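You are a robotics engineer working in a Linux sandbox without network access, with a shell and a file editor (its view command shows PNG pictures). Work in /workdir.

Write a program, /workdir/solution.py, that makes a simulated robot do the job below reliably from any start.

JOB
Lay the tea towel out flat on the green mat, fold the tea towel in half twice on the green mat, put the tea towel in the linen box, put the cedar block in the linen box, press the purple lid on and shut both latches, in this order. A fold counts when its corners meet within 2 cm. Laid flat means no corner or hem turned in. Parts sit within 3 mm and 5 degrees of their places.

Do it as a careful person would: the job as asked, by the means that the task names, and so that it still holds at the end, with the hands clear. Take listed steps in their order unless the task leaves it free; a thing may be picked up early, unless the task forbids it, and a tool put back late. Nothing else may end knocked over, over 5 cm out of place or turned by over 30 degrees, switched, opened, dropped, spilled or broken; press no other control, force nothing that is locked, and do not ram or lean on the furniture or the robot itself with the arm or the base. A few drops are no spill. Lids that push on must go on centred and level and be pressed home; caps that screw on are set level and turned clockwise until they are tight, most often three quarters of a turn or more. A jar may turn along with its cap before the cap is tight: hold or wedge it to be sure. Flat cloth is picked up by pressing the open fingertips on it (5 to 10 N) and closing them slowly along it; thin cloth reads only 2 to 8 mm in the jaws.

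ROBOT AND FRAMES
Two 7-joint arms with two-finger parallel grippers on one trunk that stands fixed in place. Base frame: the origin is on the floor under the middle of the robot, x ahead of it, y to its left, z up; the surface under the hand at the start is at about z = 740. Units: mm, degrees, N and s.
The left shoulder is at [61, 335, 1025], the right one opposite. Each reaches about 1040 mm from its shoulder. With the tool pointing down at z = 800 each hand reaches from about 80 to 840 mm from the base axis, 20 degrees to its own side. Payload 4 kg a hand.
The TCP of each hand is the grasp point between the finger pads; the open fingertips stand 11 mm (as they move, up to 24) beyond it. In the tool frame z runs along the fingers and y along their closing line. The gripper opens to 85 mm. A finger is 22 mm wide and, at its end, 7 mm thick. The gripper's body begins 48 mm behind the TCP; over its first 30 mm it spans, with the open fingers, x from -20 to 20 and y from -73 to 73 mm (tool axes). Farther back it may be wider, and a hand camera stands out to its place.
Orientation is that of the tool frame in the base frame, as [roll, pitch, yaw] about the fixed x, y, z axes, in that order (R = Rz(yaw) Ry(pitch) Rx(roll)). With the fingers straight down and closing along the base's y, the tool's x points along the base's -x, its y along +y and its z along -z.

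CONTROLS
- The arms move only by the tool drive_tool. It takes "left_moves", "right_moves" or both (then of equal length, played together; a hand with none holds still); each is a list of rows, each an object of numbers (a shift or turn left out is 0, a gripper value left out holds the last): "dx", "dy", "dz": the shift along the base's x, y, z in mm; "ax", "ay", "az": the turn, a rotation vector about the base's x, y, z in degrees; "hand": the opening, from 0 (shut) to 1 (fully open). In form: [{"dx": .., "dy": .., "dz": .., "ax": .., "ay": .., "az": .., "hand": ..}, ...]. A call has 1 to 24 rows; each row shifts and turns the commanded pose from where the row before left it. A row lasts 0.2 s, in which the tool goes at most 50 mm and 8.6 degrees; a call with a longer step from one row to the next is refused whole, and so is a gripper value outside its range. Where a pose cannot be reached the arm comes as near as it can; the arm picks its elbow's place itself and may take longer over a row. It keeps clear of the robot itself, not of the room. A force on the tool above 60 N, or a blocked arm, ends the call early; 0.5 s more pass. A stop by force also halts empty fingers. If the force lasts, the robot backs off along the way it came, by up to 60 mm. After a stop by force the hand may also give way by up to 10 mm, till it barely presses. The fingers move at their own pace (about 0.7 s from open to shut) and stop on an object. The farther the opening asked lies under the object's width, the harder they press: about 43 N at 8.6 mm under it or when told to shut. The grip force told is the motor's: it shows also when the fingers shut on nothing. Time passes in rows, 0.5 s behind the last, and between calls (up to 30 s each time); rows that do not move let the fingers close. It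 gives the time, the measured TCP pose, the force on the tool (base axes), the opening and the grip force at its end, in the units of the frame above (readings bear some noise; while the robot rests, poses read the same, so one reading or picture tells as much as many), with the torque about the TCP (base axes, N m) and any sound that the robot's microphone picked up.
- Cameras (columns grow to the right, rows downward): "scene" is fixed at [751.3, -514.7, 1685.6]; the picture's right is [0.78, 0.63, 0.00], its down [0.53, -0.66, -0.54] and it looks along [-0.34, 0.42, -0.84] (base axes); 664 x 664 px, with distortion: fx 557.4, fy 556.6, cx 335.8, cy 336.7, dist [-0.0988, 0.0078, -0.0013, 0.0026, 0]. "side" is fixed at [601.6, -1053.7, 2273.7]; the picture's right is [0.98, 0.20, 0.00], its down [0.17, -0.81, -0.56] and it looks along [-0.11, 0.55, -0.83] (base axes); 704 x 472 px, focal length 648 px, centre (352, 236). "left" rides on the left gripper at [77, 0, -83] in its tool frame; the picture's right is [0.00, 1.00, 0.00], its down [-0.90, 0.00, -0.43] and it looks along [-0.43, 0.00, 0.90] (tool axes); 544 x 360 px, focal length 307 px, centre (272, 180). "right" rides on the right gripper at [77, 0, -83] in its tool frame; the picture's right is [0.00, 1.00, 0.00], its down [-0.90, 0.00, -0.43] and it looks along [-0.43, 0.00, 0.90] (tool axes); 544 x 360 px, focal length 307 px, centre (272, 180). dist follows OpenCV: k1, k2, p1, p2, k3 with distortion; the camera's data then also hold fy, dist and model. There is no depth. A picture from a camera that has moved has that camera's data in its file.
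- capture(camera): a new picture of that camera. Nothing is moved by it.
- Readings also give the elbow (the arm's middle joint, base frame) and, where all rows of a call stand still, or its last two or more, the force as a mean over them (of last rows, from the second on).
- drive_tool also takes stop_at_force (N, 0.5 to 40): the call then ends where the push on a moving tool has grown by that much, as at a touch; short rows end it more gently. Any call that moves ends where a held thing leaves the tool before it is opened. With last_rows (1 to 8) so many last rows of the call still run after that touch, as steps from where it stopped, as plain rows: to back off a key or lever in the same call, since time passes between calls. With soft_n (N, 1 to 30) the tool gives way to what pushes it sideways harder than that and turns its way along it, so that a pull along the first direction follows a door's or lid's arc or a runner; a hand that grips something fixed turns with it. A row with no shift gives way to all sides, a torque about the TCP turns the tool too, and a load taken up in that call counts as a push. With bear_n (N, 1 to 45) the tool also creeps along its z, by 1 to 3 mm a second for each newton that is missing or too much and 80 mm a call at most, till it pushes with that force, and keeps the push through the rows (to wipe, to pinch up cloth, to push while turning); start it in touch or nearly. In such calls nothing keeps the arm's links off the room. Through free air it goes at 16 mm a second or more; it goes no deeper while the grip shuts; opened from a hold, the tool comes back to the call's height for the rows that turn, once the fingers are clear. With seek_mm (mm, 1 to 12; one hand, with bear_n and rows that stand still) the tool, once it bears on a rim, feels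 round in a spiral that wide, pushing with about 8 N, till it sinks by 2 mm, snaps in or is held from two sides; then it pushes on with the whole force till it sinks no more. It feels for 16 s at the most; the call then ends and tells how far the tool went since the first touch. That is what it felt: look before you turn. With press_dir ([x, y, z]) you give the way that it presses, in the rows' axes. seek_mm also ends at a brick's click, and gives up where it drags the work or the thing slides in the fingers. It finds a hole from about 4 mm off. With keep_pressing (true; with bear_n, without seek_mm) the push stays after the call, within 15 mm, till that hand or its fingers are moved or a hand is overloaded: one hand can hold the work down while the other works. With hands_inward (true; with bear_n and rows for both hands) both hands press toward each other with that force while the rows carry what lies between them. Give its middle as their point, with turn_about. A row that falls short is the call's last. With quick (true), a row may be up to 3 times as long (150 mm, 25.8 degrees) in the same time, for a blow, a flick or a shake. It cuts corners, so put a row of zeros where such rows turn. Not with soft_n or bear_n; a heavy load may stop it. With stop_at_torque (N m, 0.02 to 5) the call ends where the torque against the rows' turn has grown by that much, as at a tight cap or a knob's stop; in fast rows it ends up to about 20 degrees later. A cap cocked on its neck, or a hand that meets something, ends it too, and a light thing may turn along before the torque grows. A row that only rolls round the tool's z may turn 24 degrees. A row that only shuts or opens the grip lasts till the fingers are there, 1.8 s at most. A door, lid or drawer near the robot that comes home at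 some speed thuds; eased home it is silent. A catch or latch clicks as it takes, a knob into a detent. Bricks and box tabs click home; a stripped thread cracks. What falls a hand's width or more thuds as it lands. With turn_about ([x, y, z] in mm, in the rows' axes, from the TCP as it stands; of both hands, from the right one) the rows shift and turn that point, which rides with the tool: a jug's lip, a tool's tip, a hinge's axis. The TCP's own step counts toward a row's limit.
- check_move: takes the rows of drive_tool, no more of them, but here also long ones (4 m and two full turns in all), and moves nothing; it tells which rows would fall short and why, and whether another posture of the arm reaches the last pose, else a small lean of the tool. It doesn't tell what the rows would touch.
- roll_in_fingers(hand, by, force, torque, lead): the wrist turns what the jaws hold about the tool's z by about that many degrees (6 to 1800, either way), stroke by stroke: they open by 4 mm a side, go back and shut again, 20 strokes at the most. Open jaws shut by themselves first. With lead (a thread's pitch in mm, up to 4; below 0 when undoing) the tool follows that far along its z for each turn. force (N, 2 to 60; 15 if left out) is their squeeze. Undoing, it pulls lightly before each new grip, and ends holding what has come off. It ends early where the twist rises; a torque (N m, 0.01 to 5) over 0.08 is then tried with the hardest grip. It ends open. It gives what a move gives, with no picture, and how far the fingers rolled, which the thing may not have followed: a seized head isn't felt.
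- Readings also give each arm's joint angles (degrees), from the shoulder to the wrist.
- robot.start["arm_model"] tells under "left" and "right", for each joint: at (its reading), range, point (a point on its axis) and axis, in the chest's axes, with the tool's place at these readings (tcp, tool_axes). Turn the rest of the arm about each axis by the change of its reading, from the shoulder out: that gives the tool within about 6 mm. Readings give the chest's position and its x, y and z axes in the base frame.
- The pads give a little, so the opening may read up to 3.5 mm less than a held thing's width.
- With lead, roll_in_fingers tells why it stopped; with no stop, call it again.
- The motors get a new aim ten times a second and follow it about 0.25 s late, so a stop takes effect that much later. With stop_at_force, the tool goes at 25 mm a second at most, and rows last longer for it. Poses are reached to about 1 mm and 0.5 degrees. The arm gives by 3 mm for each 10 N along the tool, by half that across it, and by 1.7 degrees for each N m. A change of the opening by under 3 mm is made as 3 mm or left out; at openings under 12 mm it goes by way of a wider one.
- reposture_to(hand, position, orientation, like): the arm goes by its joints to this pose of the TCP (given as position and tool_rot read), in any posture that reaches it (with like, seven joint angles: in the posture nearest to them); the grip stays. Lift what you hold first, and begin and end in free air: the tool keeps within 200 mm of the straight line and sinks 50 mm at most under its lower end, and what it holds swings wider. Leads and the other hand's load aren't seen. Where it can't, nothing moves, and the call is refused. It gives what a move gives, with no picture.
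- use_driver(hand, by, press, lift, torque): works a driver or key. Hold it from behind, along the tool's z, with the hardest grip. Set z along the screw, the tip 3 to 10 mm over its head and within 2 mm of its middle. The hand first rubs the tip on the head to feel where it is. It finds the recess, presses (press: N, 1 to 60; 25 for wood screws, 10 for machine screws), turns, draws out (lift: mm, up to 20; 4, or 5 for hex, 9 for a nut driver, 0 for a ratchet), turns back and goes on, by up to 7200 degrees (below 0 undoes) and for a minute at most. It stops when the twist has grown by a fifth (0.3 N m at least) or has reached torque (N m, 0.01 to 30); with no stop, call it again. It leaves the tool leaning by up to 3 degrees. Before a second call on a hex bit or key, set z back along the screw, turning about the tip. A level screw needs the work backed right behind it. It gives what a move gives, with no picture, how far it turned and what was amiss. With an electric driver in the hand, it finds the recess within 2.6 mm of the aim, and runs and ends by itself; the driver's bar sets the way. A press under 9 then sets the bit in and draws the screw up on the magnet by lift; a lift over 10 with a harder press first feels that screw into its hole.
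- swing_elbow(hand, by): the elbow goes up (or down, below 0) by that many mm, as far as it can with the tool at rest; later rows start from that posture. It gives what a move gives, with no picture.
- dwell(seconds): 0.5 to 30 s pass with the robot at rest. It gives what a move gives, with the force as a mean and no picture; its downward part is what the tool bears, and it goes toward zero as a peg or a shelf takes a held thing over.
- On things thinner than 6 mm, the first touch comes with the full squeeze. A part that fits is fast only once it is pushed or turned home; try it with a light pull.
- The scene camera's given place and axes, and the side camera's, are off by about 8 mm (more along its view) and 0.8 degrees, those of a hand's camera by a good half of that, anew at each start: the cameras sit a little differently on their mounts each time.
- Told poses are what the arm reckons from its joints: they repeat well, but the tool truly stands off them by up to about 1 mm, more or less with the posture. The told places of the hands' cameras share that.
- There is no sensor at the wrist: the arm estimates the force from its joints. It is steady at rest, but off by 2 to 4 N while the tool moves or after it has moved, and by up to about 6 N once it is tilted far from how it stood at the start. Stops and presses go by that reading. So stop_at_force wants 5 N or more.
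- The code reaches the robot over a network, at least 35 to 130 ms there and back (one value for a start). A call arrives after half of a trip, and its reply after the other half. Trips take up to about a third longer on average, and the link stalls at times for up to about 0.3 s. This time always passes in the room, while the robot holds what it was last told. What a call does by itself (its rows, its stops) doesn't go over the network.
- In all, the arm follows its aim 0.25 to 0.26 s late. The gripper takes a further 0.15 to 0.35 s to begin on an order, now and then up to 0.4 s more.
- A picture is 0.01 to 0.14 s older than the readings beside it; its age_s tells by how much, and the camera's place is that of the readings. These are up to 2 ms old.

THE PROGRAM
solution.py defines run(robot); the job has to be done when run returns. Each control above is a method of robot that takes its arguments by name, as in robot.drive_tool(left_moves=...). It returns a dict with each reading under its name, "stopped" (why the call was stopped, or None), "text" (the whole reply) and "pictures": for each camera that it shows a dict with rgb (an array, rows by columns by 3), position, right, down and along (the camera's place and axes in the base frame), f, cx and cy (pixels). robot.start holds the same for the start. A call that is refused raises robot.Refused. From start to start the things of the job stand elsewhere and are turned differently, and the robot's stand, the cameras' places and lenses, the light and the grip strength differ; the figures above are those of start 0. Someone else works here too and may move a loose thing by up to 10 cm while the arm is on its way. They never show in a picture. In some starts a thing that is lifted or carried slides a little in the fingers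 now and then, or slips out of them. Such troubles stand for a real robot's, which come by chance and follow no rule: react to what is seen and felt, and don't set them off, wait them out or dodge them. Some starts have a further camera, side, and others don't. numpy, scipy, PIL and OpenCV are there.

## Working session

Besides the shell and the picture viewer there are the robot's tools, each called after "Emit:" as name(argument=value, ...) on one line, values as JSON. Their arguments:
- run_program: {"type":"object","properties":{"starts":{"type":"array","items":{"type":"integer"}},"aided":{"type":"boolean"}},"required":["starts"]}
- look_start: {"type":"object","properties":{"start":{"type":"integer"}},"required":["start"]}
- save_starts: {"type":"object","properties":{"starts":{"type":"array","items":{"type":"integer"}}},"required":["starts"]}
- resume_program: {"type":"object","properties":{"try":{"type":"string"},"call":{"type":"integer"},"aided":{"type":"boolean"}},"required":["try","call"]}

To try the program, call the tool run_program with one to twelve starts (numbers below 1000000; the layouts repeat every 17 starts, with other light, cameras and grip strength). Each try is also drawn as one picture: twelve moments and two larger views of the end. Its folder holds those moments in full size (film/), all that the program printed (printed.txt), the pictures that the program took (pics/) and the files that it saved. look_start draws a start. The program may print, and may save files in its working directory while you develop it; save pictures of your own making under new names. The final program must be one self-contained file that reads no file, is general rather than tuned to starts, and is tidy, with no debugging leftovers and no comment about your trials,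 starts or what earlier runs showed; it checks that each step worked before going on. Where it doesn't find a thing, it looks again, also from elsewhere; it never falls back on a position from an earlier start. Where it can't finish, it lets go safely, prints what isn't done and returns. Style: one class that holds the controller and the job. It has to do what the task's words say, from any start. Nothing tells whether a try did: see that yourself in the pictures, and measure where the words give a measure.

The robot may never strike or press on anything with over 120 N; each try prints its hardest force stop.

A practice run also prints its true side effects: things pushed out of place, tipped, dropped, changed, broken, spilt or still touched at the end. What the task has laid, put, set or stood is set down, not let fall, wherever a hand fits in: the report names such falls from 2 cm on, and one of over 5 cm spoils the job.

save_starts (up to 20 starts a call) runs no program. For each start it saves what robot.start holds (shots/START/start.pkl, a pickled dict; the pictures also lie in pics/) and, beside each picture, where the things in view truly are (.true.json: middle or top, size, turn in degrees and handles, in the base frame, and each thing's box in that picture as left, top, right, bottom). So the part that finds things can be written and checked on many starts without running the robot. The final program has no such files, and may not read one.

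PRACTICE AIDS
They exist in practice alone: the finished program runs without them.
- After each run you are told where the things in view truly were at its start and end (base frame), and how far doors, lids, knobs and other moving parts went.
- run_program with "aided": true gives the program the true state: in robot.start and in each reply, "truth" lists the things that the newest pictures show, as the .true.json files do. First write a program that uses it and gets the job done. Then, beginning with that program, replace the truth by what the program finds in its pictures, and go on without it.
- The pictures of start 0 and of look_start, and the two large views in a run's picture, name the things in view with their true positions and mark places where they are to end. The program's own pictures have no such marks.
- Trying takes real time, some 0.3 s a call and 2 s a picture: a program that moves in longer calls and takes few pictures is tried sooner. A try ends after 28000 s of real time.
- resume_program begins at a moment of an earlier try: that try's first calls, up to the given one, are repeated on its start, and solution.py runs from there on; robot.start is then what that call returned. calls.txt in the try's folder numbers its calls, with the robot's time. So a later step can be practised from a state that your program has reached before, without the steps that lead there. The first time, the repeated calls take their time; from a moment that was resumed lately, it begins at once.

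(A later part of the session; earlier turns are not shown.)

```bash
cd /workdir && cat src/00_head.py src/10_arms.py src/20_eyes.py
```

```text
"""Spreads and folds a tea towel, packs it into the linen box with a cedar block and latches the lid.

A pose is an array [x, y, z, yaw, lean_x, lean_y]. With yaw 0 the fingers close along the base's y
and the hand camera looks ahead; the lean (degrees) tips the fingers from straight down toward x and y.
Pictures are judged by their tone: warmth (log R/B), greenness and log brightness, all against the table.
"""
import itertools
import math

import cv2
import numpy as np
from scipy import ndimage
from scipy.optimize import least_squares
from scipy.spatial.transform import Rotation

SIDE = {'left': 1, 'right': -1}
TABLE_Z = 740.0
MAT_Z = TABLE_Z + 3
MAT_SIZE = (320.0, 450.0)
CAMERA_AT = np.array([77.0, 0.0, -83.0])
CAMERA_DIP = 25.5
UPPER_ARM, FOREARM, WRIST_TO_TCP = 420.8, 314.4, 309.5
TOWEL_SIZE, PINCH_WIDTH = np.array([392.0, 275.0]), 44.0
BLOCK_SIZE = (50.0, 30.0, 18.0)
LID_SIZE, LID_ROUNDING, HANDLE_SIZE, HANDLE_HEIGHT = (290.0, 220.0), 42.0, (124.0, 26.0), 13.5
RIM_Z, LID_HOME_Z, LATCH_Z = TABLE_Z + 70, TABLE_Z + 71, TABLE_Z + 45
LATCH_REACH, LATCH_SHUT = 181.0, 156.0


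class Unfinished(Exception):
    """A step of the job could not be done."""


def unit(v):
    v = np.asarray(v, float)
    return v / (np.linalg.norm(v) + 1e-12)


def norm(v):
    return float(np.linalg.norm(v))


def heading(v):
    return math.degrees(math.atan2(v[1], v[0]))


def toward(degrees):
    return np.array([math.cos(math.radians(degrees)), math.sin(math.radians(degrees))])


def wrap(degrees, period=360.0):
    return (degrees + period / 2) % period - period / 2


def turn2(degrees):
    return np.column_stack([toward(degrees), toward(degrees + 90)])


def tool_axes(yaw, lean):
    tip = Rotation.from_rotvec([lean[1], -lean[0], 0], degrees=True)
    return (tip * Rotation.from_euler('z', yaw, degrees=True)).as_matrix() @ np.diag([-1.0, 1.0, -1.0])


def other(hand):
    return 'right' if hand == 'left' else 'left'


def finger_length(width):
    """How far the fingertips stand beyond the TCP at an opening."""
    return float(np.interp(width, (0, 20, 36, 44, 60, 85), (24.1, 23.9, 22.8, 21.8, 19, 11)))


def shifted(pose, dx=0.0, dy=0.0, dz=0.0):
    return pose + [dx, dy, dz, 0, 0, 0]


class Job:
    """The controller of both arms, the eyes, and the steps of the job."""

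    def __init__(self, robot):
        self.robot = robot
        self.now = robot.start
        self.shoulder = {hand: np.add(robot.start['arm_model'][hand]['point'][1], robot.start['chest position'])
                         for hand in SIDE}
        self.white = {}
        self.mount_error = {}
        self.mat = None
        self.mat_size = np.array(MAT_SIZE)
        self.places = {}
        self.trail = 1
        self.first_pictures = []
        self.last_picture = None

    def say(self, *words):
        print(*words)

    # ---------------------------------------------------------------- arms

    def pose(self, hand):
        """The measured pose, with the yaw counted as the wrist is wound."""
        place = np.array(self.now[hand + '_position'], float)
        axes = Rotation.from_euler('xyz', self.now[hand + '_tool_rot'], degrees=True).as_matrix()
        lean = unit(axes[:2, 2]) * math.degrees(math.acos(min(1.0, -axes[2, 2])))
        yaw = -heading(tool_axes(0, lean).T @ axes[:, 0])
        wound = self.bearing(hand, place) + SIDE[hand] * (180 - self.now[hand + '_joint angles'][6])
        return np.r_[place, wound + wrap(yaw - wound), lean]

    def opening(self, hand):
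        return self.now[hand + '_gripper_width']

    def force(self, hand):
        return np.array(self.now[hand + '_ft_force'], float)

    def bearing(self, hand, place):
        return heading(np.asarray(place)[:2] - self.shoulder[hand][:2])

    def winding(self, hand, place, yaw):
        """How far the wrist stands from the middle of its range at this yaw."""
        return wrap(yaw - self.bearing(hand, place) - SIDE[hand] * 175)

    def reaches(self, hand, place, lean):
        fingers = tool_axes(0, lean)[:, 2]
        span = np.asarray(place) - WRIST_TO_TCP * fingers - self.shoulder[hand]
        length = norm(span)
        if not 258 < length < 718:
            return False
        rise = math.atan2(span[2], norm(span[:2])) - math.acos(
            (length ** 2 + FOREARM ** 2 - UPPER_ARM ** 2) / (2 * length * FOREARM))
        forearm = np.r_[unit(span[:2]) * math.cos(rise), math.sin(rise)]
        return forearm @ fingers > math.cos(math.radians(110))

    def least_lean(self, hand, place, way=None, most=60):
        """The smallest lean along `way` with which the hand reaches the place, or None."""
        way = toward(self.bearing(hand, place)) if way is None else way
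        for degrees in sorted(range(-most, most + 1, 2), key=abs):
            if self.reaches(hand, place, way * degrees):
                return way * degrees
        return None

    def aim(self, hand, place, yaw, lean=None):
        """A pose at the place; without a lean it leans as little as the arm's reach allows."""
        if lean is None:
            lean = self.least_lean(hand, place)
        if lean is None:
            raise Unfinished('a place is out of reach')
        return np.r_[place, self.bearing(hand, place) + SIDE[hand] * 175 + self.winding(hand, place, yaw), lean]

    def drive(self, rows, **options):
        """Plays rows, given by hand; tells whether nothing stopped them."""
        self.now = self.robot.drive_tool(**{hand + '_moves': part for hand, part in rows.items()}, **options)
        return not self.now['stopped']

    def move(self, ways, opening=None, step=45.0, settle=0, **options):
        """Moves hands together through their poses; tells whether they all arrived."""
        ways = {hand: np.atleast_2d(np.array(way, float)) for hand, way in ways.items()}
        paths = {hand: [self.pose(hand)] for hand in ways}
        for leg in range(max(map(len, ways.values()))):
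            change = {hand: way[min(leg, len(way) - 1)] - paths[hand][-1] for hand, way in ways.items()}
            count = max(math.ceil(max(norm(c[:3]) / step, norm(c[3:]) / 8, 0.01)) for c in change.values())
            for hand, path in paths.items():
                path += [path[-1] + change[hand] * (k + 1) / count for k in range(count)]
        for path in paths.values():
            path += [path[-1]] * settle
        for first in range(0, len(path) - 1, 24):
            parts = {hand: path[first:first + 25] for hand, path in paths.items()}
            rows = {hand: [self.row(a, b) for a, b in zip(part, part[1:])] for hand, part in parts.items()}
            for hand in rows:
                width = opening.get(hand) if isinstance(opening, dict) else opening
                if width is not None:
                    rows[hand][0]['hand'] = min(1.0, width / 85)
            if not (self.drive(rows, **options) and all(self.is_at(hand, part[-1]) for hand, part in parts.items())):
                return False
        return True

    def is_at(self, hand, pose):
        error = self.pose(hand) - pose
        return norm(error[:3]) < 10 and norm(error[3:]) < 5

    @staticmethod
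    def row(a, b):
        turn = Rotation.from_matrix(tool_axes(b[3], b[4:]) @ tool_axes(a[3], a[4:]).T).as_rotvec(degrees=True)
        return dict(zip(('dx', 'dy', 'dz', 'ax', 'ay', 'az'), map(float, (*(b - a)[:3], *turn))))

    def travel(self, ways, **options):
        """Moves through free air; a hand that falls short is sent on once more."""
        if self.move(ways, **options):
            return True
        ends = {hand: np.atleast_2d(way)[-1] for hand, way in ways.items()}
        return all([self.move({hand: end}) for hand, end in ends.items()])

    def lift(self, hands, height, **options):
        return self.move({hand: shifted(self.pose(hand), dz=height) for hand in hands}, **options)

    def grip(self, hands, width):
        self.drive({hand: [{'hand': min(1.0, width / 85)}] for hand in hands})

    def rest_pose(self, hand):
        """A pose out at the side that leaves room for the other arm."""
        return self.aim(hand, [370, SIDE[hand] * 600, TABLE_Z + 290], SIDE[hand] * 200, (10, SIDE[hand] * 8))

    def above(self, hand, pose, height):
        """A pose over the given one, drawn toward the middle of the arm's reach as far as that asks."""
        over = shifted(pose, dz=height)
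        way = toward(self.bearing(hand, pose)) * (-10 if norm(pose[:2] - self.shoulder[hand][:2]) > 400 else 10)
        for _ in range(15):
            if not self.reaches(hand, over[:3], over[4:]):
                over[:2] += way
        return over

    def level(self, hand):
        """The pose that the hand has, lifted to a height at which it clears all that is on the table."""
        pose = self.pose(hand)
        return self.above(hand, pose, max(0.0, TABLE_Z + 150 - pose[2]))

    def send(self, poses, loaded=False, **options):
        """Takes hands to poses over all that is on the table."""
        arrived = self.travel({hand: [self.level(hand), pose] for hand, pose in poses.items()}, **options)
        for hand, pose in poses.items():
            if self.now[hand + '_joint angles'][1] < -20 and not loaded and (not arrived or pose[2] < TABLE_Z + 180):
                out = pose[:2] - self.shoulder[hand][:2]
                place = self.shoulder[hand][:2] + unit(out) * np.clip(norm(out), 330, 600)
                self.unwind(hand, np.r_[place, TABLE_Z + 230, pose[3], 0, 0])
                arrived = self.travel({hand: pose})
        return arrived

    def go(self, poses, **options):
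        """Sends hands to poses; a hand without a pose makes room."""
        return self.send({hand: poses.get(hand, self.rest_pose(hand)) for hand in SIDE}, **options)

    def at_tip(self, hand, tip, yaw, lean, width):
        """The pose that puts the point between the fingertips at `tip`."""
        return self.aim(hand, np.asarray(tip, float) - finger_length(width) * tool_axes(yaw, lean)[:, 2], yaw, lean)

    def nearer_hand(self, place):
        return 'left' if place[1] > -60 else 'right'

    def unwind(self, hand, pose):
        """Takes the arm to a pose in its working posture: elbow up and ahead, the wrist wound as the yaw says."""
        self.travel({hand: self.above(hand, self.pose(hand), max(0.0, pose[2] - self.pose(hand)[2]))})
        turn = Rotation.from_matrix(tool_axes(pose[3], pose[4:])).as_euler('xyz', degrees=True)
        like = [-SIDE[hand] * self.bearing(hand, pose), 25, 0, 100, 0, 70, 5 - SIDE[hand] * self.winding(hand, pose, pose[3])]
        self.say('unwind', hand, self.now[hand + '_joint angles'], like)
        try:
            self.now = self.robot.reposture_to(hand=hand, position=pose[:3].tolist(), orientation=turn.tolist(), like=like)
        except self.robot.Refused:
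            self.say('refused')
            self.travel({hand: pose})
        self.say('unwound', self.now[hand + '_joint angles'])
    # ---------------------------------------------------------------- eyes

    def view_pose(self, hand, point, height, yaw, tilt=0.0):
        """The pose from which the hand's camera, `height` above the point, sees it clear of the fingers."""
        lean = toward(yaw) * (tilt - CAMERA_DIP)
        back = toward(yaw) * height * math.tan(math.radians(10 - tilt))
        camera = np.asarray(point, float) + np.r_[back, height]
        return self.aim(hand, camera - tool_axes(yaw, lean) @ CAMERA_AT, yaw, lean)

    def shoot(self, camera):
        self.last_picture = self.develop(camera, self.robot.capture(camera=camera)['pictures'][camera])
        return self.last_picture

    def develop(self, camera, picture):
        """Adds the tone to a picture, and the mask of the pixels that the fingers leave free."""
        log = np.log(cv2.GaussianBlur(picture['rgb'].astype(np.float32), (0, 0), 0.7) + 4)
        tone = np.dstack([log[..., 0] - log[..., 2], log[..., 1] - (log[..., 0] + log[..., 2]) / 2, log.mean(2)])
        picture = dict(picture, camera=camera, tone=tone, free=np.ones(tone.shape[:2], np.uint8))
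        if camera in SIDE:
            pose, half = self.pose(camera), self.opening(camera) / 2
            axes = tool_axes(pose[3], pose[4:])
            for side in (-1, 1):
                for block in ([(14, -4, 13, finger_length(2 * half) + 2), (15, -4, 16, -20)], [(22, -2, 24, -12), (22, -half, 72 - half, -50)]):
                    corners = [[x, side * (half + y), z] for reach, *ys, z in block for x in (-reach, reach) for y in ys]
                    outline = self.project(picture, pose[:3] + np.array(corners) @ axes.T)
                    cv2.fillConvexPoly(picture['free'], cv2.convexHull(outline.astype(np.int32)), 0)
        if camera not in self.white:
            pale = tone[(np.abs(tone[..., 0]) < 0.25) & (np.abs(tone[..., 1]) < 0.1) & (tone[..., 2] > 4)]
            self.white[camera] = np.median(pale, 0) if len(pale) > 500 else np.array([0, 0, 4.7])
        return picture

    def camera_frame(self, picture):
        """The camera's place and axes, set right by the measured error of its mount."""
        axes = np.column_stack([picture['right'], picture['down'], picture['along']])
        error = self.mount_error.get(picture['camera'], np.zeros(6))
        return picture['position'] + axes @ error[:3], axes @ Rotation.from_rotvec(error[3:], degrees=True).as_matrix()

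    @staticmethod
    def lens(picture):
        matrix = np.array([[picture['f'], 0, picture['cx'] - 0.5],
                           [0, picture.get('fy', picture['f']), picture['cy'] - 0.5], [0, 0, 1]])
        return matrix, np.array(picture.get('dist', np.zeros(5)), float)

    def project(self, picture, points):
        place, axes = self.camera_frame(picture)
        seen = (np.reshape(points, (-1, 3)) - place) @ axes
        x, y = np.clip(seen[:, :2] / np.maximum(seen[:, 2:], 1e-3), -1.5, 1.5).T
        matrix, (k1, k2, p1, p2, k3) = self.lens(picture)
        r2 = x * x + y * y
        gain = 1 + r2 * (k1 + r2 * (k2 + r2 * k3))
        bent = np.column_stack([x * gain + 2 * p1 * x * y + p2 * (r2 + 2 * x * x),
                                y * gain + p1 * (r2 + 2 * y * y) + 2 * p2 * x * y])
        return bent * np.diag(matrix)[:2] + matrix[:2, 2]

    def rays(self, picture, pixels):
        flat = cv2.undistortPoints(np.reshape(pixels, (-1, 1, 2)).astype(float), *self.lens(picture))[:, 0]
        return np.column_stack([flat, np.ones(len(flat))]) @ self.camera_frame(picture)[1].T

    def on_plane(self, picture, pixels, z):
        """Where the rays of the pixels meet the level plane at z."""
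        place, rays = self.camera_frame(picture)[0], self.rays(picture, pixels)
        return (place + rays * ((z - place[2]) / rays[:, 2:]))[:, :2]

    def sample(self, picture, xy, z):
        """The tone at points (an array of rows by columns by 2) of a level plane, and which of them are in view."""
        pixels = self.project(picture, np.dstack([xy, np.full(xy.shape[:2], z)]))
        pixels = pixels.reshape(xy.shape).astype(np.float32)
        tone = cv2.remap(picture['tone'], pixels, None, cv2.INTER_LINEAR, borderMode=cv2.BORDER_REPLICATE)
        seen = cv2.remap(picture['free'], pixels, None, cv2.INTER_NEAREST) > 0
        return tone - self.white[picture['camera']], seen

    @staticmethod
    def grid(middle, half, pitch=1.0):
        """Points of the plane round the middle; the first index runs along x, the second along y."""
        xs, ys = (m + np.arange(-h, h + pitch / 2, pitch) for m, h in zip(middle, half))
        return np.dstack(np.meshgrid(xs, ys, indexing='ij'))

    @staticmethod
    def shows(kind, tone):
        """Which points have the colour of that kind of thing."""
        warm, green, bright = np.moveaxis(tone, -1, 0)
        if kind == 'mat':
            return (green > 0.14) & (warm < 0) & (warm > -0.45)
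        if kind == 'stripe':
            return (warm < -0.4) & (np.abs(green) < 0.15) & (bright > -1.9)
        if kind == 'linen':
            return (warm > 0.04) & (warm < 0.25) & (np.abs(green) < 0.08) & (bright > -1.2)
        if kind == 'lid':
            return (green < -0.085) & (warm < -0.05) & (bright > -1.9)
        if kind == 'purple':
            return (green < -0.3) & (warm < -0.1)
        if kind == 'cedar':
            return (warm > 0.4) & (green < 0.05) & (green > -0.2) & (bright > -1.9)
        return (warm > 0.5) & (green > 0.3)

    @staticmethod
    def blobs(mask, clean=3):
        """The connected parts of a mask, largest first."""
        mask = cv2.morphologyEx(mask.astype(np.uint8), cv2.MORPH_OPEN, np.ones((clean, clean), np.uint8))
        count, labels, stats, _ = cv2.connectedComponentsWithStats(mask)
        return [labels == k for k in sorted(range(1, count), key=lambda k: -stats[k, cv2.CC_STAT_AREA])[:12]]

    @staticmethod
    def rectangle(points):
        """Middle, heading of the long side, and (long, short) size of the tightest rectangle round the points."""
        middle, size, angle = cv2.minAreaRect(points.astype(np.float32))
        return np.array(middle), wrap(angle + 90 * (size[1] > size[0]), 180), np.sort(size)[::-1]

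    def edge_pixels(self, picture, points, normals, z, channel, levels, reach):
        """Pixels on an edge near the points: going along the normals, a channel of the tone passes from
        about levels[0] to about levels[1]. Returns them with the indices of their points."""
        steps = np.arange(-reach - 5, reach + 5.1, 0.5)
        tone, seen = self.sample(picture, points[:, None] + normals[:, None] * steps[:, None], z)
        share = (tone[..., channel] - levels[0]) / (levels[1] - levels[0])
        found, kept = [], []
        for k in np.flatnonzero(seen.all(1)):
            jump = np.convolve(share[k], np.r_[np.ones(8), 0, -np.ones(8)] / 8, 'same')
            at = 10 + int(np.argmax(jump[10:-10]))
            inner, outer = tone[k, at - 10:at - 5], tone[k, at + 6:at + 11]
            if abs(share[k, at - 10:at - 5].mean()) > 0.35 or abs(share[k, at + 6:at + 11].mean() - 1) > 0.35:
                continue
            low, high = self.linear(inner).mean(0), self.linear(outer).mean(0)
            mix = (self.linear(tone[k, at - 6:at + 7]) - low) @ (high - low) / norm(high - low) ** 2
            found.append(points[k] + normals[k] * (steps[at] + 0.5 * (6.5 - np.clip(mix, 0, 1).sum())))
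            kept.append(k)
        found = np.reshape(found, (-1, 2))
        return self.project(picture, np.column_stack([found, np.full(len(found), z)])), np.array(kept, int)

    @staticmethod
    def linear(tone):
        """Red, green and blue of a tone."""
        return np.exp(tone @ np.array([[0.5, 0, -0.5], [-1 / 3, 2 / 3, -1 / 3], [1, 1, 1]]))
```

```bash
cd /workdir && cat src/50_cloth.py
```

```text
    # ---------------------------------------------------------------- handling cloth

    def plan_pinch(self, hand, xy, closing, swing=0.0, slants=(0, 15, -15, 30, -30)):
        """The pose at which the open fingertips stand round xy and close along the heading `closing`, with room in
        the wrist to turn on by `swing`, or None. It leans only across that line, so that both fingers touch."""
        z = (MAT_Z if self.over_mat(xy) else TABLE_Z) + 2
        plans = []
        for slant, quarter in itertools.product(slants, (90, -90)):
            yaw = closing + slant + quarter
            wound = max(abs(self.winding(hand, xy, yaw) + turn) for turn in (0, swing))
            lean = self.least_lean(hand, np.r_[xy, z + 30], toward(yaw), 24)
            if lean is not None and wound < 160:
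                tip = np.r_[xy + unit(lean) * min(6, norm(lean)), z + 0.19 * norm(lean)]
                plans.append((abs(slant) + norm(lean) + 0.05 * wound, self.at_tip(hand, tip, yaw, lean, PINCH_WIDTH)))
        return min(plans, key=lambda plan: plan[0])[1] if plans else None

    def plan_corner(self, hand, corner, goal, across=False):
        """The pose that pinches a corner, closing along its long edge or across it, and the yaw with which the hand
        then has the long edge run along the heading `goal`; None if the hand can't do that."""
        swing = wrap(goal - heading(corner['long']))
        first, second, depth = ('short', 'long', 38) if across else ('long', 'short', 27)
        pose = self.plan_pinch(hand, corner['place'] + corner[first] * depth + corner[second] * 12, heading(corner[first]), swing)
        return None if pose is None else (pose, pose[3] + swing)

    def plan_tip(self, hand, tip, goal):
        """The same for a bunched tip, taken between the fingers; `goal` is the heading for the way into the cloth."""
        swing = wrap(goal - heading(tip['inward']))
        pose = self.plan_pinch(hand, tip['place'] + tip['inward'] * 24, heading(tip['inward']) + 90, swing)
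        return None if pose is None else (pose, pose[3] + swing)

    def hover(self, poses):
        """Takes the hands, opened for a pinch, over their poses."""
        self.send({hand: self.above(hand, pose, 105) for hand, pose in poses.items()}, opening=PINCH_WIDTH)

    def corner_again(self, hand, corner, within=40):
        """The same corner as the hand's camera sees it now, or None."""
        found = self.see_corners(self.shoot(hand), corner['place'], (within + 60,) * 2, MAT_Z + 2 * self.over_mat(corner['place']))
        alike = [new for new in found if norm(new['place'] - corner['place']) < within
                 and min(new['long'] @ corner['long'], new['short'] @ corner['short']) > 0.7]
        return alike[0] if alike else None

    def press(self, hands, force, rows=7):
        self.drive({hand: [{}] * rows for hand in hands}, bear_n=force, press_dir=[0, 0, -1])

    def shut(self, hands):
        """Waits till the shutting fingers squeeze."""
        for _ in range(5):
            if min(self.now[hand + '_gripper_force'] for hand in hands) < 15:
                self.drive({hand: [{'hand': 0}] for hand in hands})

    def pinch(self, poses):
        """Presses the open fingertips on the cloth, shuts them slowly along it and lifts them a little;
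        tells whether all hands hold it."""
        self.move({hand: shifted(pose, dz=6) for hand, pose in poses.items()}, opening=PINCH_WIDTH, step=25)
        self.press(poses, 7)
        widths = [*np.arange(PINCH_WIDTH, 12, -6), 0]
        rows = [{'dx': 0.3 * (-1) ** k, 'dz': finger_length(b) - finger_length(a), 'hand': float(b / 85)}
                for k, (a, b) in enumerate(zip(widths, widths[1:]))]
        self.drive({hand: rows + [{}] * 3 for hand in poses})
        self.shut(poses)
        self.trace('pinched', poses)
        self.lift(poses, 15, step=8)
        self.trace('lifted', poses)
        return all(map(self.holds_cloth, poses))

    def pinch_firmly(self, poses, inward):
        """Pinches; a hand that comes up empty tries again, farther along its way into the cloth."""
        for depth in (0, 7, 14):
            if self.pinch({hand: shifted(pose, *inward[hand] * depth) for hand, pose in poses.items()}):
                return True
            poses = {hand: pose for hand, pose in poses.items() if not self.holds_cloth(hand)}
            self.lift(poses, 10)
            self.grip(poses, PINCH_WIDTH)
        return False

    def plan_sweep(self, hand, edge, inward, width, rise):
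        """Poses, each with its opening, in which the inner finger rests on the cloth, `rise` higher than the outer
        one, while that slides over the mat and gathers the edge with all its layers."""
        way = []
        for opening in (*np.arange(width, 12, -6), 0):
            tip = np.r_[edge + inward * (width - 4 - max(opening, 6) / 2), MAT_Z + 3 + rise / 2]
            lean = inward * math.degrees(math.asin(rise / (max(opening, 14) + 7)))
            yaw = min((heading(inward) + quarter for quarter in (90, -90)), key=lambda yaw: abs(wrap(yaw - 135)))
            way.append((self.at_tip(hand, tip, yaw, lean, opening), opening))
        return way

    def sweep(self, ways):
        """Moves hands and fingers through such ways."""
        self.drive({hand: [dict(self.row(a, b), hand=float(opening / 85)) for (a, _), (b, opening) in zip(way, way[1:])] + [{}] * 3
                    for hand, way in ways.items()})
        for hand, way in ways.items():
            if abs(self.opening(hand) - way[-1][1]) > 13:
                self.grip([hand], way[-1][1])

    def gather_edge(self, edges, inward, width, rise):
        """Sweeps up an edge of several layers and lifts it a little. A hand that sees a layer stay on the mat
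        sets its part back and sweeps again. Tells whether all layers came."""
        for depth in (0, 6, 3):
            ways = {hand: self.plan_sweep(hand, edge + inward * depth, inward, width, rise) for hand, edge in edges.items()}
            self.move({hand: shifted(way[0][0], dz=15) for hand, way in ways.items()}, step=25, opening=width)
            self.move({hand: shifted(way[0][0], dz=-3) for hand, way in ways.items()}, step=6)
            self.press(ways, 9, 5)
            self.sweep(ways)
            self.trace('swept', ways)
            self.move({hand: shifted(way[-1][0], *inward * 10, 28) for hand, way in ways.items()}, step=12)
            edges = {hand: edge for hand, edge in edges.items() if not (self.holds_cloth(hand) and self.mat_shows(hand, edge + inward * 16))}
            if not edges:
                return True
            self.say('LAYER LEFT', list(edges))
            self.move({hand: shifted(ways[hand][-1][0], dz=3) for hand in edges}, step=12)
            self.sweep({hand: ways[hand][::-1] for hand in edges})
        return False

    def mat_shows(self, hand, place):
        tone, seen = self.sample(self.shoot(hand), self.grid(place, (6, 6)), MAT_Z)
        return np.mean(self.shows('mat', tone) | ~seen) > 0.5

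    def stroke_hem(self, outward):
        """Lets go of an edge that has been turned over in the sweep, so that it springs open, and strokes it flat."""
        self.grip(SIDE, 72)
        self.lift(SIDE, 45, step=20)
        self.peek('sprung')
        poses = {hand: self.pose(hand) for hand in SIDE}
        self.move(poses, opening=0, settle=3)
        self.move({hand: [shifted(pose, *outward * on, MAT_Z + finger_length(0) + z - pose[2])
                          for on, z in ((6, 10), (25, 9), (48, 8))] for hand, pose in poses.items()}, step=6)
        self.move({hand: self.above(hand, self.pose(hand), 110) for hand in SIDE}, step=30)

    def holds_cloth(self, hand):
        return 0.6 < self.opening(hand) < 24 and self.now[hand + '_gripper_force'] > 2

    def span(self):
        return norm(self.pose('left')[:2] - self.pose('right')[:2])

    def draw_taut(self, longest):
        """Moves the hands apart till the cloth between them pulls, and returns their span."""
        way = unit(self.pose('left')[:2] - self.pose('right')[:2]) * max(1.0, longest - self.span()) / 2
        self.move({hand: shifted(self.pose(hand), *(side * way)) for hand, side in SIDE.items()}, step=4, stop_at_force=4)
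        self.trace('taut')
        return self.span()

    def holding(self, hand, tip, yaw, lean=None):
        """The pose that has the shut fingertips at `tip`, with the wrist wound to that yaw."""
        if lean is None:
            lean = self.least_lean(hand, np.add(tip, [0, 0, finger_length(0)]))
        if lean is None:
            raise Unfinished('a place is out of reach')
        return np.r_[tip - finger_length(0) * tool_axes(yaw, lean)[:, 2], yaw, lean]

    def stations(self, yaws, line, course, origin=None, leans=None):
        """The poses of hands that carry cloth along a course. A station is x, y, z from the origin (an x, y and
        heading; the mat's by default); the left fingertips stand off it by half of `line`, the right ones by as much
        the other way."""
        origin = self.mat if origin is None else origin
        return {hand: [self.holding(hand, np.r_[origin[:2] + turn2(origin[2]) @ ([x, y] + SIDE[hand] * np.asarray(line) / 2), MAT_Z + z],
                                    yaw, leans and leans[hand]) for x, y, z in course] for hand, yaw in yaws.items()}

    def follow(self, ways, step):
        """Carries cloth through poses; hands that fall short go on from where they are. Tells whether they came
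        to the end with the cloth."""
        for _ in range(4):
            arrived = self.move(ways, step=step)
            if arrived or not all(map(self.holds_cloth, ways)):
                break
            hand, way = next(iter(ways.items()))
            place = self.pose(hand)[:3]
            detours = [norm(place - a[:3]) + norm(place - b[:3]) - norm(a[:3] - b[:3]) for a, b in zip(way, way[1:])]
            ahead = int(np.argmin(detours)) + 1 if detours and min(detours) < 15 else 0
            ways = {hand: way[ahead:] for hand, way in ways.items()}
        return arrived and all(map(self.holds_cloth, ways))

    def carry(self, yaws, line, course, step=35, origin=None):
        return self.follow(self.stations(yaws, line, course, origin), step)

    def release(self, hands, width=24):
        self.grip(hands, width)
        self.move({hand: self.above(hand, self.pose(hand), 90) for hand in hands}, step=25)

    def put_down(self):
        """Sets down on the mat whatever cloth the hands hold, and takes them away."""
        hands = [hand for hand in SIDE if self.holds_cloth(hand)]
        self.say('put down', hands)
        if len(hands) == 1 and self.pose(hands[0])[2] > MAT_Z + 70:
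            hand, side = hands[0], SIDE[hands[0]]
            self.send({other(hand): self.rest_pose(other(hand))})
            self.carry({hand: self.pose(hand)[3]}, (0, 0), [(0, -side * 60, self.pose(hand)[2] - MAT_Z - 24), (0, side * 150, 25)])
        elif hands:
            self.travel({hand: shifted(self.pose(hand), dz=min(0.0, MAT_Z + 50 - self.pose(hand)[2])) for hand in hands})
        self.release(hands or list(SIDE), PINCH_WIDTH)
```

```bash
cd /workdir && cat src/52_spread.py src/54_fold.py
```

```text
    # ---------------------------------------------------------------- laying the towel out

    def spread_towel(self, towel=None):
        """Works on the towel till it is seen to lie flat on the mat, and returns its frame."""
        pulls = 0
        for attempt in range(self.attempts):
            frame = towel and self.towel_frame(towel)
            if towel is None or towel['area'] < 12000:
                self.fetch_towel(attempt)
                pulls = 0
            elif frame and frame['flat']:
                self.say('STEP FLAT')
                return frame
            elif frame and (pulls or frame['bare'] and frame['share'] > 0.93 and pulls is not None):
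                self.pull_edge(frame)
                pulls = (pulls or 2) - 1 or None
            elif frame and self.lay_again(frame):
                pulls = 4
            else:
                pulls = 0
                if not self.lay_by_edge(towel):
                    self.unfurl_from(towel['corners'], towel['tips'], attempt)
            towel = self.look_at_mat()
            if self.now['time_s'] > self.limit: break
        raise Unfinished('the tea towel is not laid flat')

    def look_at_mat(self):
        self.go({'left': self.view_pose('left', self.on_mat(-10, 0), 460, 180)}, opening=85)
        return self.see_towel(self.shoot('left'), self.mat[:2], (230, 290))

    def fetch_towel(self, attempt):
        """Finds the heap and starts on it."""
        heap = self.find('tea towel', self.spot_towel, 400, 180)
        corners = self.see_corners(self.last_picture, heap, (190, 210), TABLE_Z + 2)
        if not corners:
            corners = self.see_corners(self.look_at('left', heap + [0, 90], 280, 150), heap, (190, 210), TABLE_Z + 2)
        corners.sort(key=lambda corner: -corner['score'] - corner['place'][1] / 500)
        self.say('heap', heap, [(np.round(c['place']).tolist(), round(float(c['score']), 2)) for c in corners])
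        tips = [dict(place=heap + toward(way) * 55, inward=-toward(way)) for way in (180, 135)]
        self.unfurl_from(corners, tips, attempt)

    def unfurl_from(self, corners, tips, attempt):
        """Takes the towel by the first of the corners, or else of the tips, that a hand can reach, and unfurls it."""
        for end in corners + tips:
            first = 'left' if self.mat_coordinates(end['place'])[1] > -90 else 'right'
            for hand in (first, other(first)):
                along = self.mat[2] - SIDE[hand] * 90
                if 'long' in end:
                    plan = self.plan_corner(hand, end, along)
                    if plan is None:
                        continue
                    self.send({other(hand): self.rest_pose(other(hand))})
                    self.hover({hand: plan[0]})
                    corner = self.corner_again(hand, end, 130)
                    plan = corner and self.plan_corner(hand, corner, along)
                    self.say('corner', end['place'], heading(end['long']), corner and corner['place'], plan and plan[0])
                    if not plan:
                        break
                    twist = np.sign(wrap(heading(corner['short']) - heading(corner['long'])))
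                else:
                    plan, twist = self.plan_tip(hand, end, along + 35), 1
                    if plan is None:
                        continue
                    self.send({other(hand): self.rest_pose(other(hand))})
                self.hover({hand: plan[0]})
                inward = {hand: unit(plan[0][:2] - (corner if 'long' in end else end)['place'])}
                if not (self.pinch_firmly({hand: plan[0]}, inward) and self.unfurl(hand, plan[1], twist)):
                    self.put_down()
                return

    def unfurl(self, hand, yaw, twist):
        """With one corner in the hand, the other hand takes the opposite corner from the end of the towel's train.
        Laid down by that diagonal, the towel shows the corner at the end of the long edge, and is laid flat by that
        edge. `twist` is 1 where the corner's short edge runs to the left of its long one, else -1."""
        side, helper = SIDE[hand], other(hand)
        along, trail = self.mat[2] - side * 90, side * twist
        yaws = {hand: yaw - 35 * twist}
        self.move({hand: self.above(hand, self.pose(hand), 140)}, step=25)
        train = [(60, -side * 60, 420), (20, -side * 150, 500), (20, -side * 115, 470), (20, side * 280, 190)]
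        if not (self.holds_cloth(hand) and self.carry(yaws, (0, 0), train)):
            return False
        self.trace('train')

        towel = self.look_beside(helper, self.on_mat(30, -side * 20))
        if towel is None:
            return False
        cloth = towel['xy'][towel['cloth']]
        end = cloth[np.argmax(cloth @ toward(along))]
        near, far = (cloth[np.linalg.norm(cloth - end, axis=1) < reach].mean(0) for reach in (35, 70))
        inward = unit(far - end)
        plan = self.plan_tip(helper, dict(place=near - inward * 22, inward=inward), along + 180)
        if plan is None:
            return False
        self.hover({helper: plan[0]})
        if not self.pinch_firmly({helper: plan[0]}, {helper: inward}):
            return False
        yaws[helper] = plan[1]
        if not self.carry(yaws, (0, min(self.span(), 380)), [(20, 70 * side, 230), (trail * -150, 20, 290)]):
            return False
        line = (0, self.draw_taut(440) - 6)
        self.peek('diagonal')
        if not self.carry(yaws, line, [(trail * x, 20, z) for x, z in ((-170, 270), (-145, 225), (-40, 145), (70, 65), (135, 25))]):
            return False
        self.release([helper], PINCH_WIDTH)

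        expected = self.on_mat(trail * -10, 20 - side * (280 - line[1] / 2))
        towel = self.look_beside(helper, expected)
        ends = [] if towel is None else [corner for corner in towel['corners'] if corner['long'] @ toward(along) < -0.4] + towel['tips']
        ends = [end for end in ends if 300 < norm(end['place'] - self.pose(hand)[:2]) < 400 and norm(end['place'] - expected[:2]) < 130]
        self.say('ends', expected, [(np.round(e['place']).tolist(), 'long' in e) for e in ends])
        plan = self.plan_end(helper, ends[0], along + 180, trail) if ends else None
        if plan is None:
            return False
        self.hover({helper: plan[0]})
        corner = 'long' in ends[0] and self.corner_again(helper, ends[0])
        plan = corner and self.plan_corner(helper, corner, along + 180) or plan
        inward = {helper: unit(plan[0][:2] - ends[0]['place'])}
        return self.pinch_firmly({helper: plan[0]}, inward) and self.lay_flat({hand: yaw, helper: plan[1]}, trail)

    def look_beside(self, hand, place):
        """Looks at the mat round a place while the other hand goes on holding the towel."""
        self.send({hand: self.view_pose(hand, np.r_[place[:2], MAT_Z], 320, SIDE[hand] * 180)}, opening={hand: 85})
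        return self.see_towel(self.shoot(hand), place[:2], (170, 230))

    def plan_end(self, hand, end, goal, trail):
        """Plans the pinch of a corner or a tip at the end of a long edge, which is to run along the heading `goal`."""
        if 'long' in end:
            return self.plan_corner(hand, end, goal)
        return self.plan_tip(hand, end, goal + 45 * trail * SIDE[hand])

    def lay_by_edge(self, towel):
        """Takes the towel by both ends of a long edge and lays it anew; tells whether it found such an edge."""
        pairs = []
        for left, right in itertools.permutations(towel['corners'] + towel['tips'], 2):
            line = right['place'] - left['place']
            clean = [(end, unit(line) * side) for end, side in ((left, 1), (right, -1)) if 'long' in end]
            if (clean and 310 < norm(line) < 415 and abs(wrap(heading(line) - self.mat[2] + 90)) < 60
                    and all(end['long'] @ way > 0.85 for end, way in clean)):
                inside = sum(end['short'] for end, _ in clean)
                score = len(clean) + min(left['score'], right['score'], 1) / 2 + norm(inside) + norm(line) / 200
                pairs.append((score, dict(left=left, right=right), np.sign(inside @ toward(heading(line) + 90))))
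        for _, ends, trail in sorted(pairs, key=lambda pair: -pair[0]):
            plans = {hand: self.plan_end(hand, end, self.mat[2] - SIDE[hand] * 90, trail) for hand, end in ends.items()}
            if all(plans.values()):
                self.say('edge', [(np.round(e['place']).tolist(), 'long' in e) for e in ends.values()], trail)
                self.hover({hand: plan[0] for hand, plan in plans.items()})
                for hand, end in ends.items():
                    corner = 'long' in end and self.corner_again(hand, end)
                    plans[hand] = corner and self.plan_corner(hand, corner, self.mat[2] - SIDE[hand] * 90) or plans[hand]
                inward = {hand: unit(plans[hand][0][:2] - end['place']) for hand, end in ends.items()}
                if not (self.pinch_firmly({hand: plan[0] for hand, plan in plans.items()}, inward)
                        and self.lay_flat({hand: plan[1] for hand, plan in plans.items()}, trail)):
                    self.put_down()
                return True
        return False

    def lay_again(self, frame):
        """Takes a towel that lies about open by the long edge that trailed, and lays it anew; tells whether it could."""
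        trail = -self.trail
        ends = dict(zip(SIDE, (frame['corners'][k] for k in ((0, 3) if trail > 0 else (1, 2)))))
        plans = {hand: self.plan_corner(hand, end, self.mat[2] - SIDE[hand] * 90, True) for hand, end in ends.items()}
        if not all(plans.values()):
            return False
        self.say('edge', [(np.round(e['place']).tolist(), round(float(e['score']), 2)) for e in ends.values()], trail)
        self.hover({hand: plan[0] for hand, plan in plans.items()})
        if not (self.pinch_firmly({hand: plan[0] for hand, plan in plans.items()},
                                  {hand: unit(end['short'] + end['long']) for hand, end in ends.items()})
                and self.lay_flat({hand: plan[1] for hand, plan in plans.items()}, trail, True)):
            self.put_down()
        return True

    def lay_flat(self, yaws, trail, across=False):
        """Lifts the towel by the long edge that the hands hold and drags it down across the mat, so that it trails
        toward the far side (trail 1) or the near one (-1). A step back at the end lays the held hem outward; then
        the fingertips open on it and draw the slack out."""
        self.trail = trail
        drop, slide = (217, 65) if across else (263, 45)
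        self.move({hand: self.above(hand, self.pose(hand), 70) for hand in SIDE}, step=25)
        if not self.carry(yaws, (0, min(self.span() - 8, 355 if across else 290)), [(trail * x, 0, drop + 55) for x in (60, 150)]):
            return False
        line = (0, self.draw_taut(380 if across else 350) - 3)
        course = [(trail * x, 0, z) for x, z in ((195, drop + 37), (172, drop + 3), (171 - drop, 44))]
        if not (self.carry(yaws, line, course) and self.carry(yaws, line, [(trail * (206 - drop), 0, 6)], step=10)):
            return False
        self.press(SIDE, 5, 4)
        ahead = toward(self.mat[2]) * -trail
        steps = [(4, width) for width in (14, 20, 26, 33, 40, 46)] + [(slide / 6, 46)] * 6 + [(0, 46)]
        self.drive({hand: [{'dx': float(ahead[0] * on), 'dy': float(ahead[1] * on + side * on / 30), 'hand': width / 85}
                           for on, width in steps] for hand, side in SIDE.items()}, bear_n=5, press_dir=[0, 0, -1])
        self.trace('slid')
        self.lift(SIDE, 70, step=25)
        return True

    def towel_frame(self, towel):
        """For a towel that lies about open on the mat: its corners (near left, far left, far right, near right),
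        with a score of 0 for those that don't lie bare, and how far the outline is drawn in between them."""
        outline = towel['outline'][~towel['hidden']]
        _, angle, size = self.rectangle(outline)
        axes = turn2(wrap(angle - 90, 180)).T
        if towel['area'] < 0.7 * np.prod(TOWEL_SIZE) or np.abs(size - TOWEL_SIZE).max() > 70:
            return None
        corners = []
        for signs in np.array([[-1, 1], [1, 1], [1, -1], [-1, -1]]):
            short, long = -signs[:, None] * axes
            tip = outline[np.argmin(outline @ (long + short))]
            near = outline[np.linalg.norm(outline - tip, axis=1) < 26]
            corner = dict(place=(near @ short).min() * short + (near @ long).min() * long, long=long, short=short, score=0)
            corners.append(next((bare for bare in towel['corners'] if norm(bare['place'] - tip) < 9 and bare['long'] @ long > 0.7), corner))
        places = np.array([corner['place'] for corner in corners])
        dent = max(cv2.pointPolygonTest(places.astype(np.float32), tuple(map(float, point)), True) for point in outline[::4])
        bare, share = all(corner['score'] for corner in corners), towel['area'] / np.prod(TOWEL_SIZE)
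        flat = bare and dent < 7 and share > 0.97 and self.over_mat(places, 2).all()
        self.say('frame', np.round(places).tolist(), 'dent', dent, 'bare', np.array([c['score'] for c in corners]) * 10, 'share', share * 100)
        return dict(corners=corners, places=places, towel=towel, share=share, bare=bare, flat=flat)

    def pull_edge(self, frame):
        """Draws wrinkles out: the shut fingertips press on the long edge that lags more behind its place,
        each where its half of that edge lags most, and slide it there."""
        places, out = self.mat_coordinates(frame['places']), TOWEL_SIZE[1] / 2 + 10
        ends = dict(left=places[:2, 1].min(), right=places[2:, 1].max())
        plans = []
        for way in (1, -1):
            spots = {}
            for hand, side in SIDE.items():
                edge = [(self.mat_coordinates(self.cloth_ends(frame['towel'], self.on_mat(0, ends[hand] - side * inset)[:2], self.mat[2])[int(way > 0)]), bonus)
                        for inset, bonus in ((15, 0), (45, 2), (80, 4), (110, 1))]
                spots[hand] = min(edge, key=lambda spot: way * spot[0][0] - spot[1])[0]
            plans.append((sum(out - way * x for x, _ in spots.values()), way, spots))
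        _, way, spots = max(plans, key=lambda plan: plan[0])
        middle = places[:, 1].mean()
        spare = np.clip(TOWEL_SIZE[0] - np.ptp(places[[1, 2] if way > 0 else [0, 3], 1]), 0, 30)
        poses = {hand: self.holding(hand, self.on_mat(x - way * 9, y, 9), SIDE[hand] * 270) for hand, (x, y) in spots.items()}
        shifts = {hand: turn2(self.mat[2]) @ [way * max(4, out - way * x), np.clip(middle, -10, 10) - middle + SIDE[hand] * spare / 2]
                  for hand, (x, y) in spots.items()}
        self.say('PULL', way, *spots.values(), *shifts.values())
        self.slide(poses, shifts)

    def slide(self, poses, shifts):
        """Presses the shut fingertips on the cloth, and moves them on by the shifts."""
        self.send({hand: self.above(hand, pose, 60) for hand, pose in poses.items()}, opening=0)
        self.move(poses, step=25)
        self.press(poses, 5)
        self.trace('pressed')
        count = math.ceil(max(map(norm, shifts.values())) / 8)
        self.drive({hand: [{'dx': float(dx) / count, 'dy': float(dy) / count}] * count + [{}] for hand, (dx, dy) in shifts.items()},
                   bear_n=5, press_dir=[0, 0, -1])
        self.trace('pulled')
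        self.lift(poses, 60, step=30)

    # ---------------------------------------------------------------- folding the towel

    def look_close(self, hand):
        """The towel as a hovering hand sees it."""
        return self.see_towel(self.shoot(hand), self.mat[:2], (200, 250))

    def upright(self, hand, xy, z, yaw):
        """The pose that has the fingertips, opened for a pinch, round xy and z over the mat."""
        return self.at_tip(hand, np.r_[xy, MAT_Z + z], yaw, (0, 0), PINCH_WIDTH)

    def leave_crease(self, way):
        """Lets go of a crease that lies on the mat, so that it stays at the towel's edge."""
        self.grip(SIDE, 22)
        self.move({hand: [shifted(self.pose(hand), *way * 6, 10), shifted(self.pose(hand), *way * 15, 70)] for hand in SIDE}, step=15)

    def fold_ends(self, frame):
        """The first fold: the hands lift the towel by the middles of its long edges, and drape it down again
        with its ends together. Tells whether they held it to the end."""
        edges = dict(left=frame['places'][[1, 2]].mean(0), right=frame['places'][[0, 3]].mean(0))
        angle = heading(edges['left'] - edges['right'])

        def grips():
            return {hand: self.upright(hand, edge - SIDE[hand] * 13 * toward(angle), 2, angle + 180) for hand, edge in edges.items()}

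        for hand, pose in grips().items():
            self.hover({hand: pose})
        for hand, side in SIDE.items():
            towel = self.look_close(hand)
            if towel is None:
                return False
            edge = self.cloth_ends(towel, *self.middle_line(towel, edges[hand], angle))[int(side > 0)]
            self.say('edge middle', hand, edges[hand], edge)
            if norm(edge - edges[hand]) > 12:
                return False
            edges[hand] = edge
        angle = heading(edges['left'] - edges['right'])
        yaws = {hand: side * 180 + self.mat[2] for hand, side in SIDE.items()}
        if not (self.pinch(grips()) and self.carry(yaws, (self.span(), 0), [(0, 20, 60), (0, 50, 190), (0, 150, 215)], step=30)):
            return False
        line = (self.draw_taut(275) - 4, 0)
        self.peek('drape1')
        if not self.carry(yaws, line, [(0, 110, 185), (0, 25, 120), (0, -65, 45), (0, -100, 8)], step=25):
            return False
        self.leave_crease(toward(self.mat[2] - 90))
        self.send({'right': self.rest_pose('right')})
        return True

    def take_side(self, towel, width, rise):
        """Takes the folded towel by its near side: the left hand at the open end, the right one near the first crease.
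        Returns the place on that side midway between the hands, with the towel's heading; None if they don't hold it."""
        middle, angle, _ = self.rectangle(towel['outline'])
        angle = self.mat[2] + wrap(angle - self.mat[2], 90)
        inward, along = toward(angle), toward(angle + 90)
        reach, length = (np.max((towel['outline'] - middle) @ axis) - 2 for axis in (inward, along))
        edges = dict(left=middle - inward * reach + along * (length - 12), right=middle - inward * reach - along * (length - 11))
        self.hover({hand: self.plan_sweep(hand, edge, inward, width, rise)[0][0] for hand, edge in edges.items()})
        for hand, edge in edges.items():
            close = self.look_close(hand)
            if close is None:
                return None
            end = self.cloth_ends(close, edge + inward * 25, heading(along))[int(hand == 'left')]
            edge = end - SIDE[hand] * along * 11
            edge = self.cloth_ends(close, edge, angle)[0]
            self.say('side', hand, edges[hand], edge)
            if norm(edge - edges[hand]) > 12:
                return None
            edges[hand] = edge
        if not self.gather_edge(edges, inward, width, rise):
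            return None
        return np.r_[np.mean(list(edges.values()), 0), angle]

    def fold_sides(self, towel):
        """The second fold: the hands turn the near side over on to the far one. Tells whether they held it to the end."""
        origin = self.take_side(towel, 57, 1.7)
        if origin is None:
            return False
        origin[:2] += toward(origin[2]) * (self.rectangle(towel['outline'])[2][0] / 2 - 2)
        yaws, line = {hand: self.pose(hand)[3] for hand in SIDE}, (0, self.span())
        course = [(-72, 0, 35), (-50, 0, 60), (0, 0, 73), (50, 0, 55), (77, 0, 28), (88, 0, 12)]
        if not self.carry(yaws, line, course, step=14, origin=origin):
            return False
        self.stroke_hem(toward(origin[2]))
        return True

    def pack_towel(self, towel, box):
        """Takes the folded towel by its first crease, from which all layers hang, and draws it down on to the box's
        floor, so that the loose edges trail. Tells whether the hand held it to the end."""
        hand, width = 'right', 52
        middle, angle, size = self.rectangle(towel['outline'])
        angle = self.mat[2] + 90 + wrap(angle - self.mat[2] - 90, 90)
        inward, edge = toward(angle), middle - toward(angle) * (size[0] / 2 - 2)
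        self.send({'left': self.rest_pose('left')})
        self.hover({hand: self.plan_sweep(hand, edge, inward, width, 3.5)[0][0]})
        close = self.look_close(hand)
        if close is None:
            return False
        edge = self.cloth_ends(close, edge, angle)[0]
        if not self.gather_edge({hand: edge}, inward, width, 3.5):
            return False
        length = TOWEL_SIZE[0] / 2 - width + 8

        def arc(foot, degrees):
            return [(foot + length * toward(a)[0], 0, 9 + length * toward(a)[1]) for a in degrees]

        yaw = self.pose(hand)[3]
        if not self.carry({hand: yaw}, (0, 0), arc(0, (15, 35, 55, 80)) + [(20, 0, length + 100)], 25,
                          np.r_[edge + inward * TOWEL_SIZE[0] / 2, angle + 180]):
            return False
        self.peek('up')
        yaws = {hand: yaw + box[2] + 90 - angle}
        if not self.carry(yaws, (0, 0), [(-95, 0, length + 100)], 30, box):
            return False
        self.peek('over')
        if not self.carry(yaws, (0, 0), [(-102, 0, length + 18), (-55, 0, length + 2)] + arc(-88, (62, 45, 28, 12, 1)), 18, box):
            return False
        self.trace('in'); self.peek('in'); self.shoot('right', 'in')
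        self.grip([hand], 50)
        self.lift([hand], 110, step=20)
        return True
```

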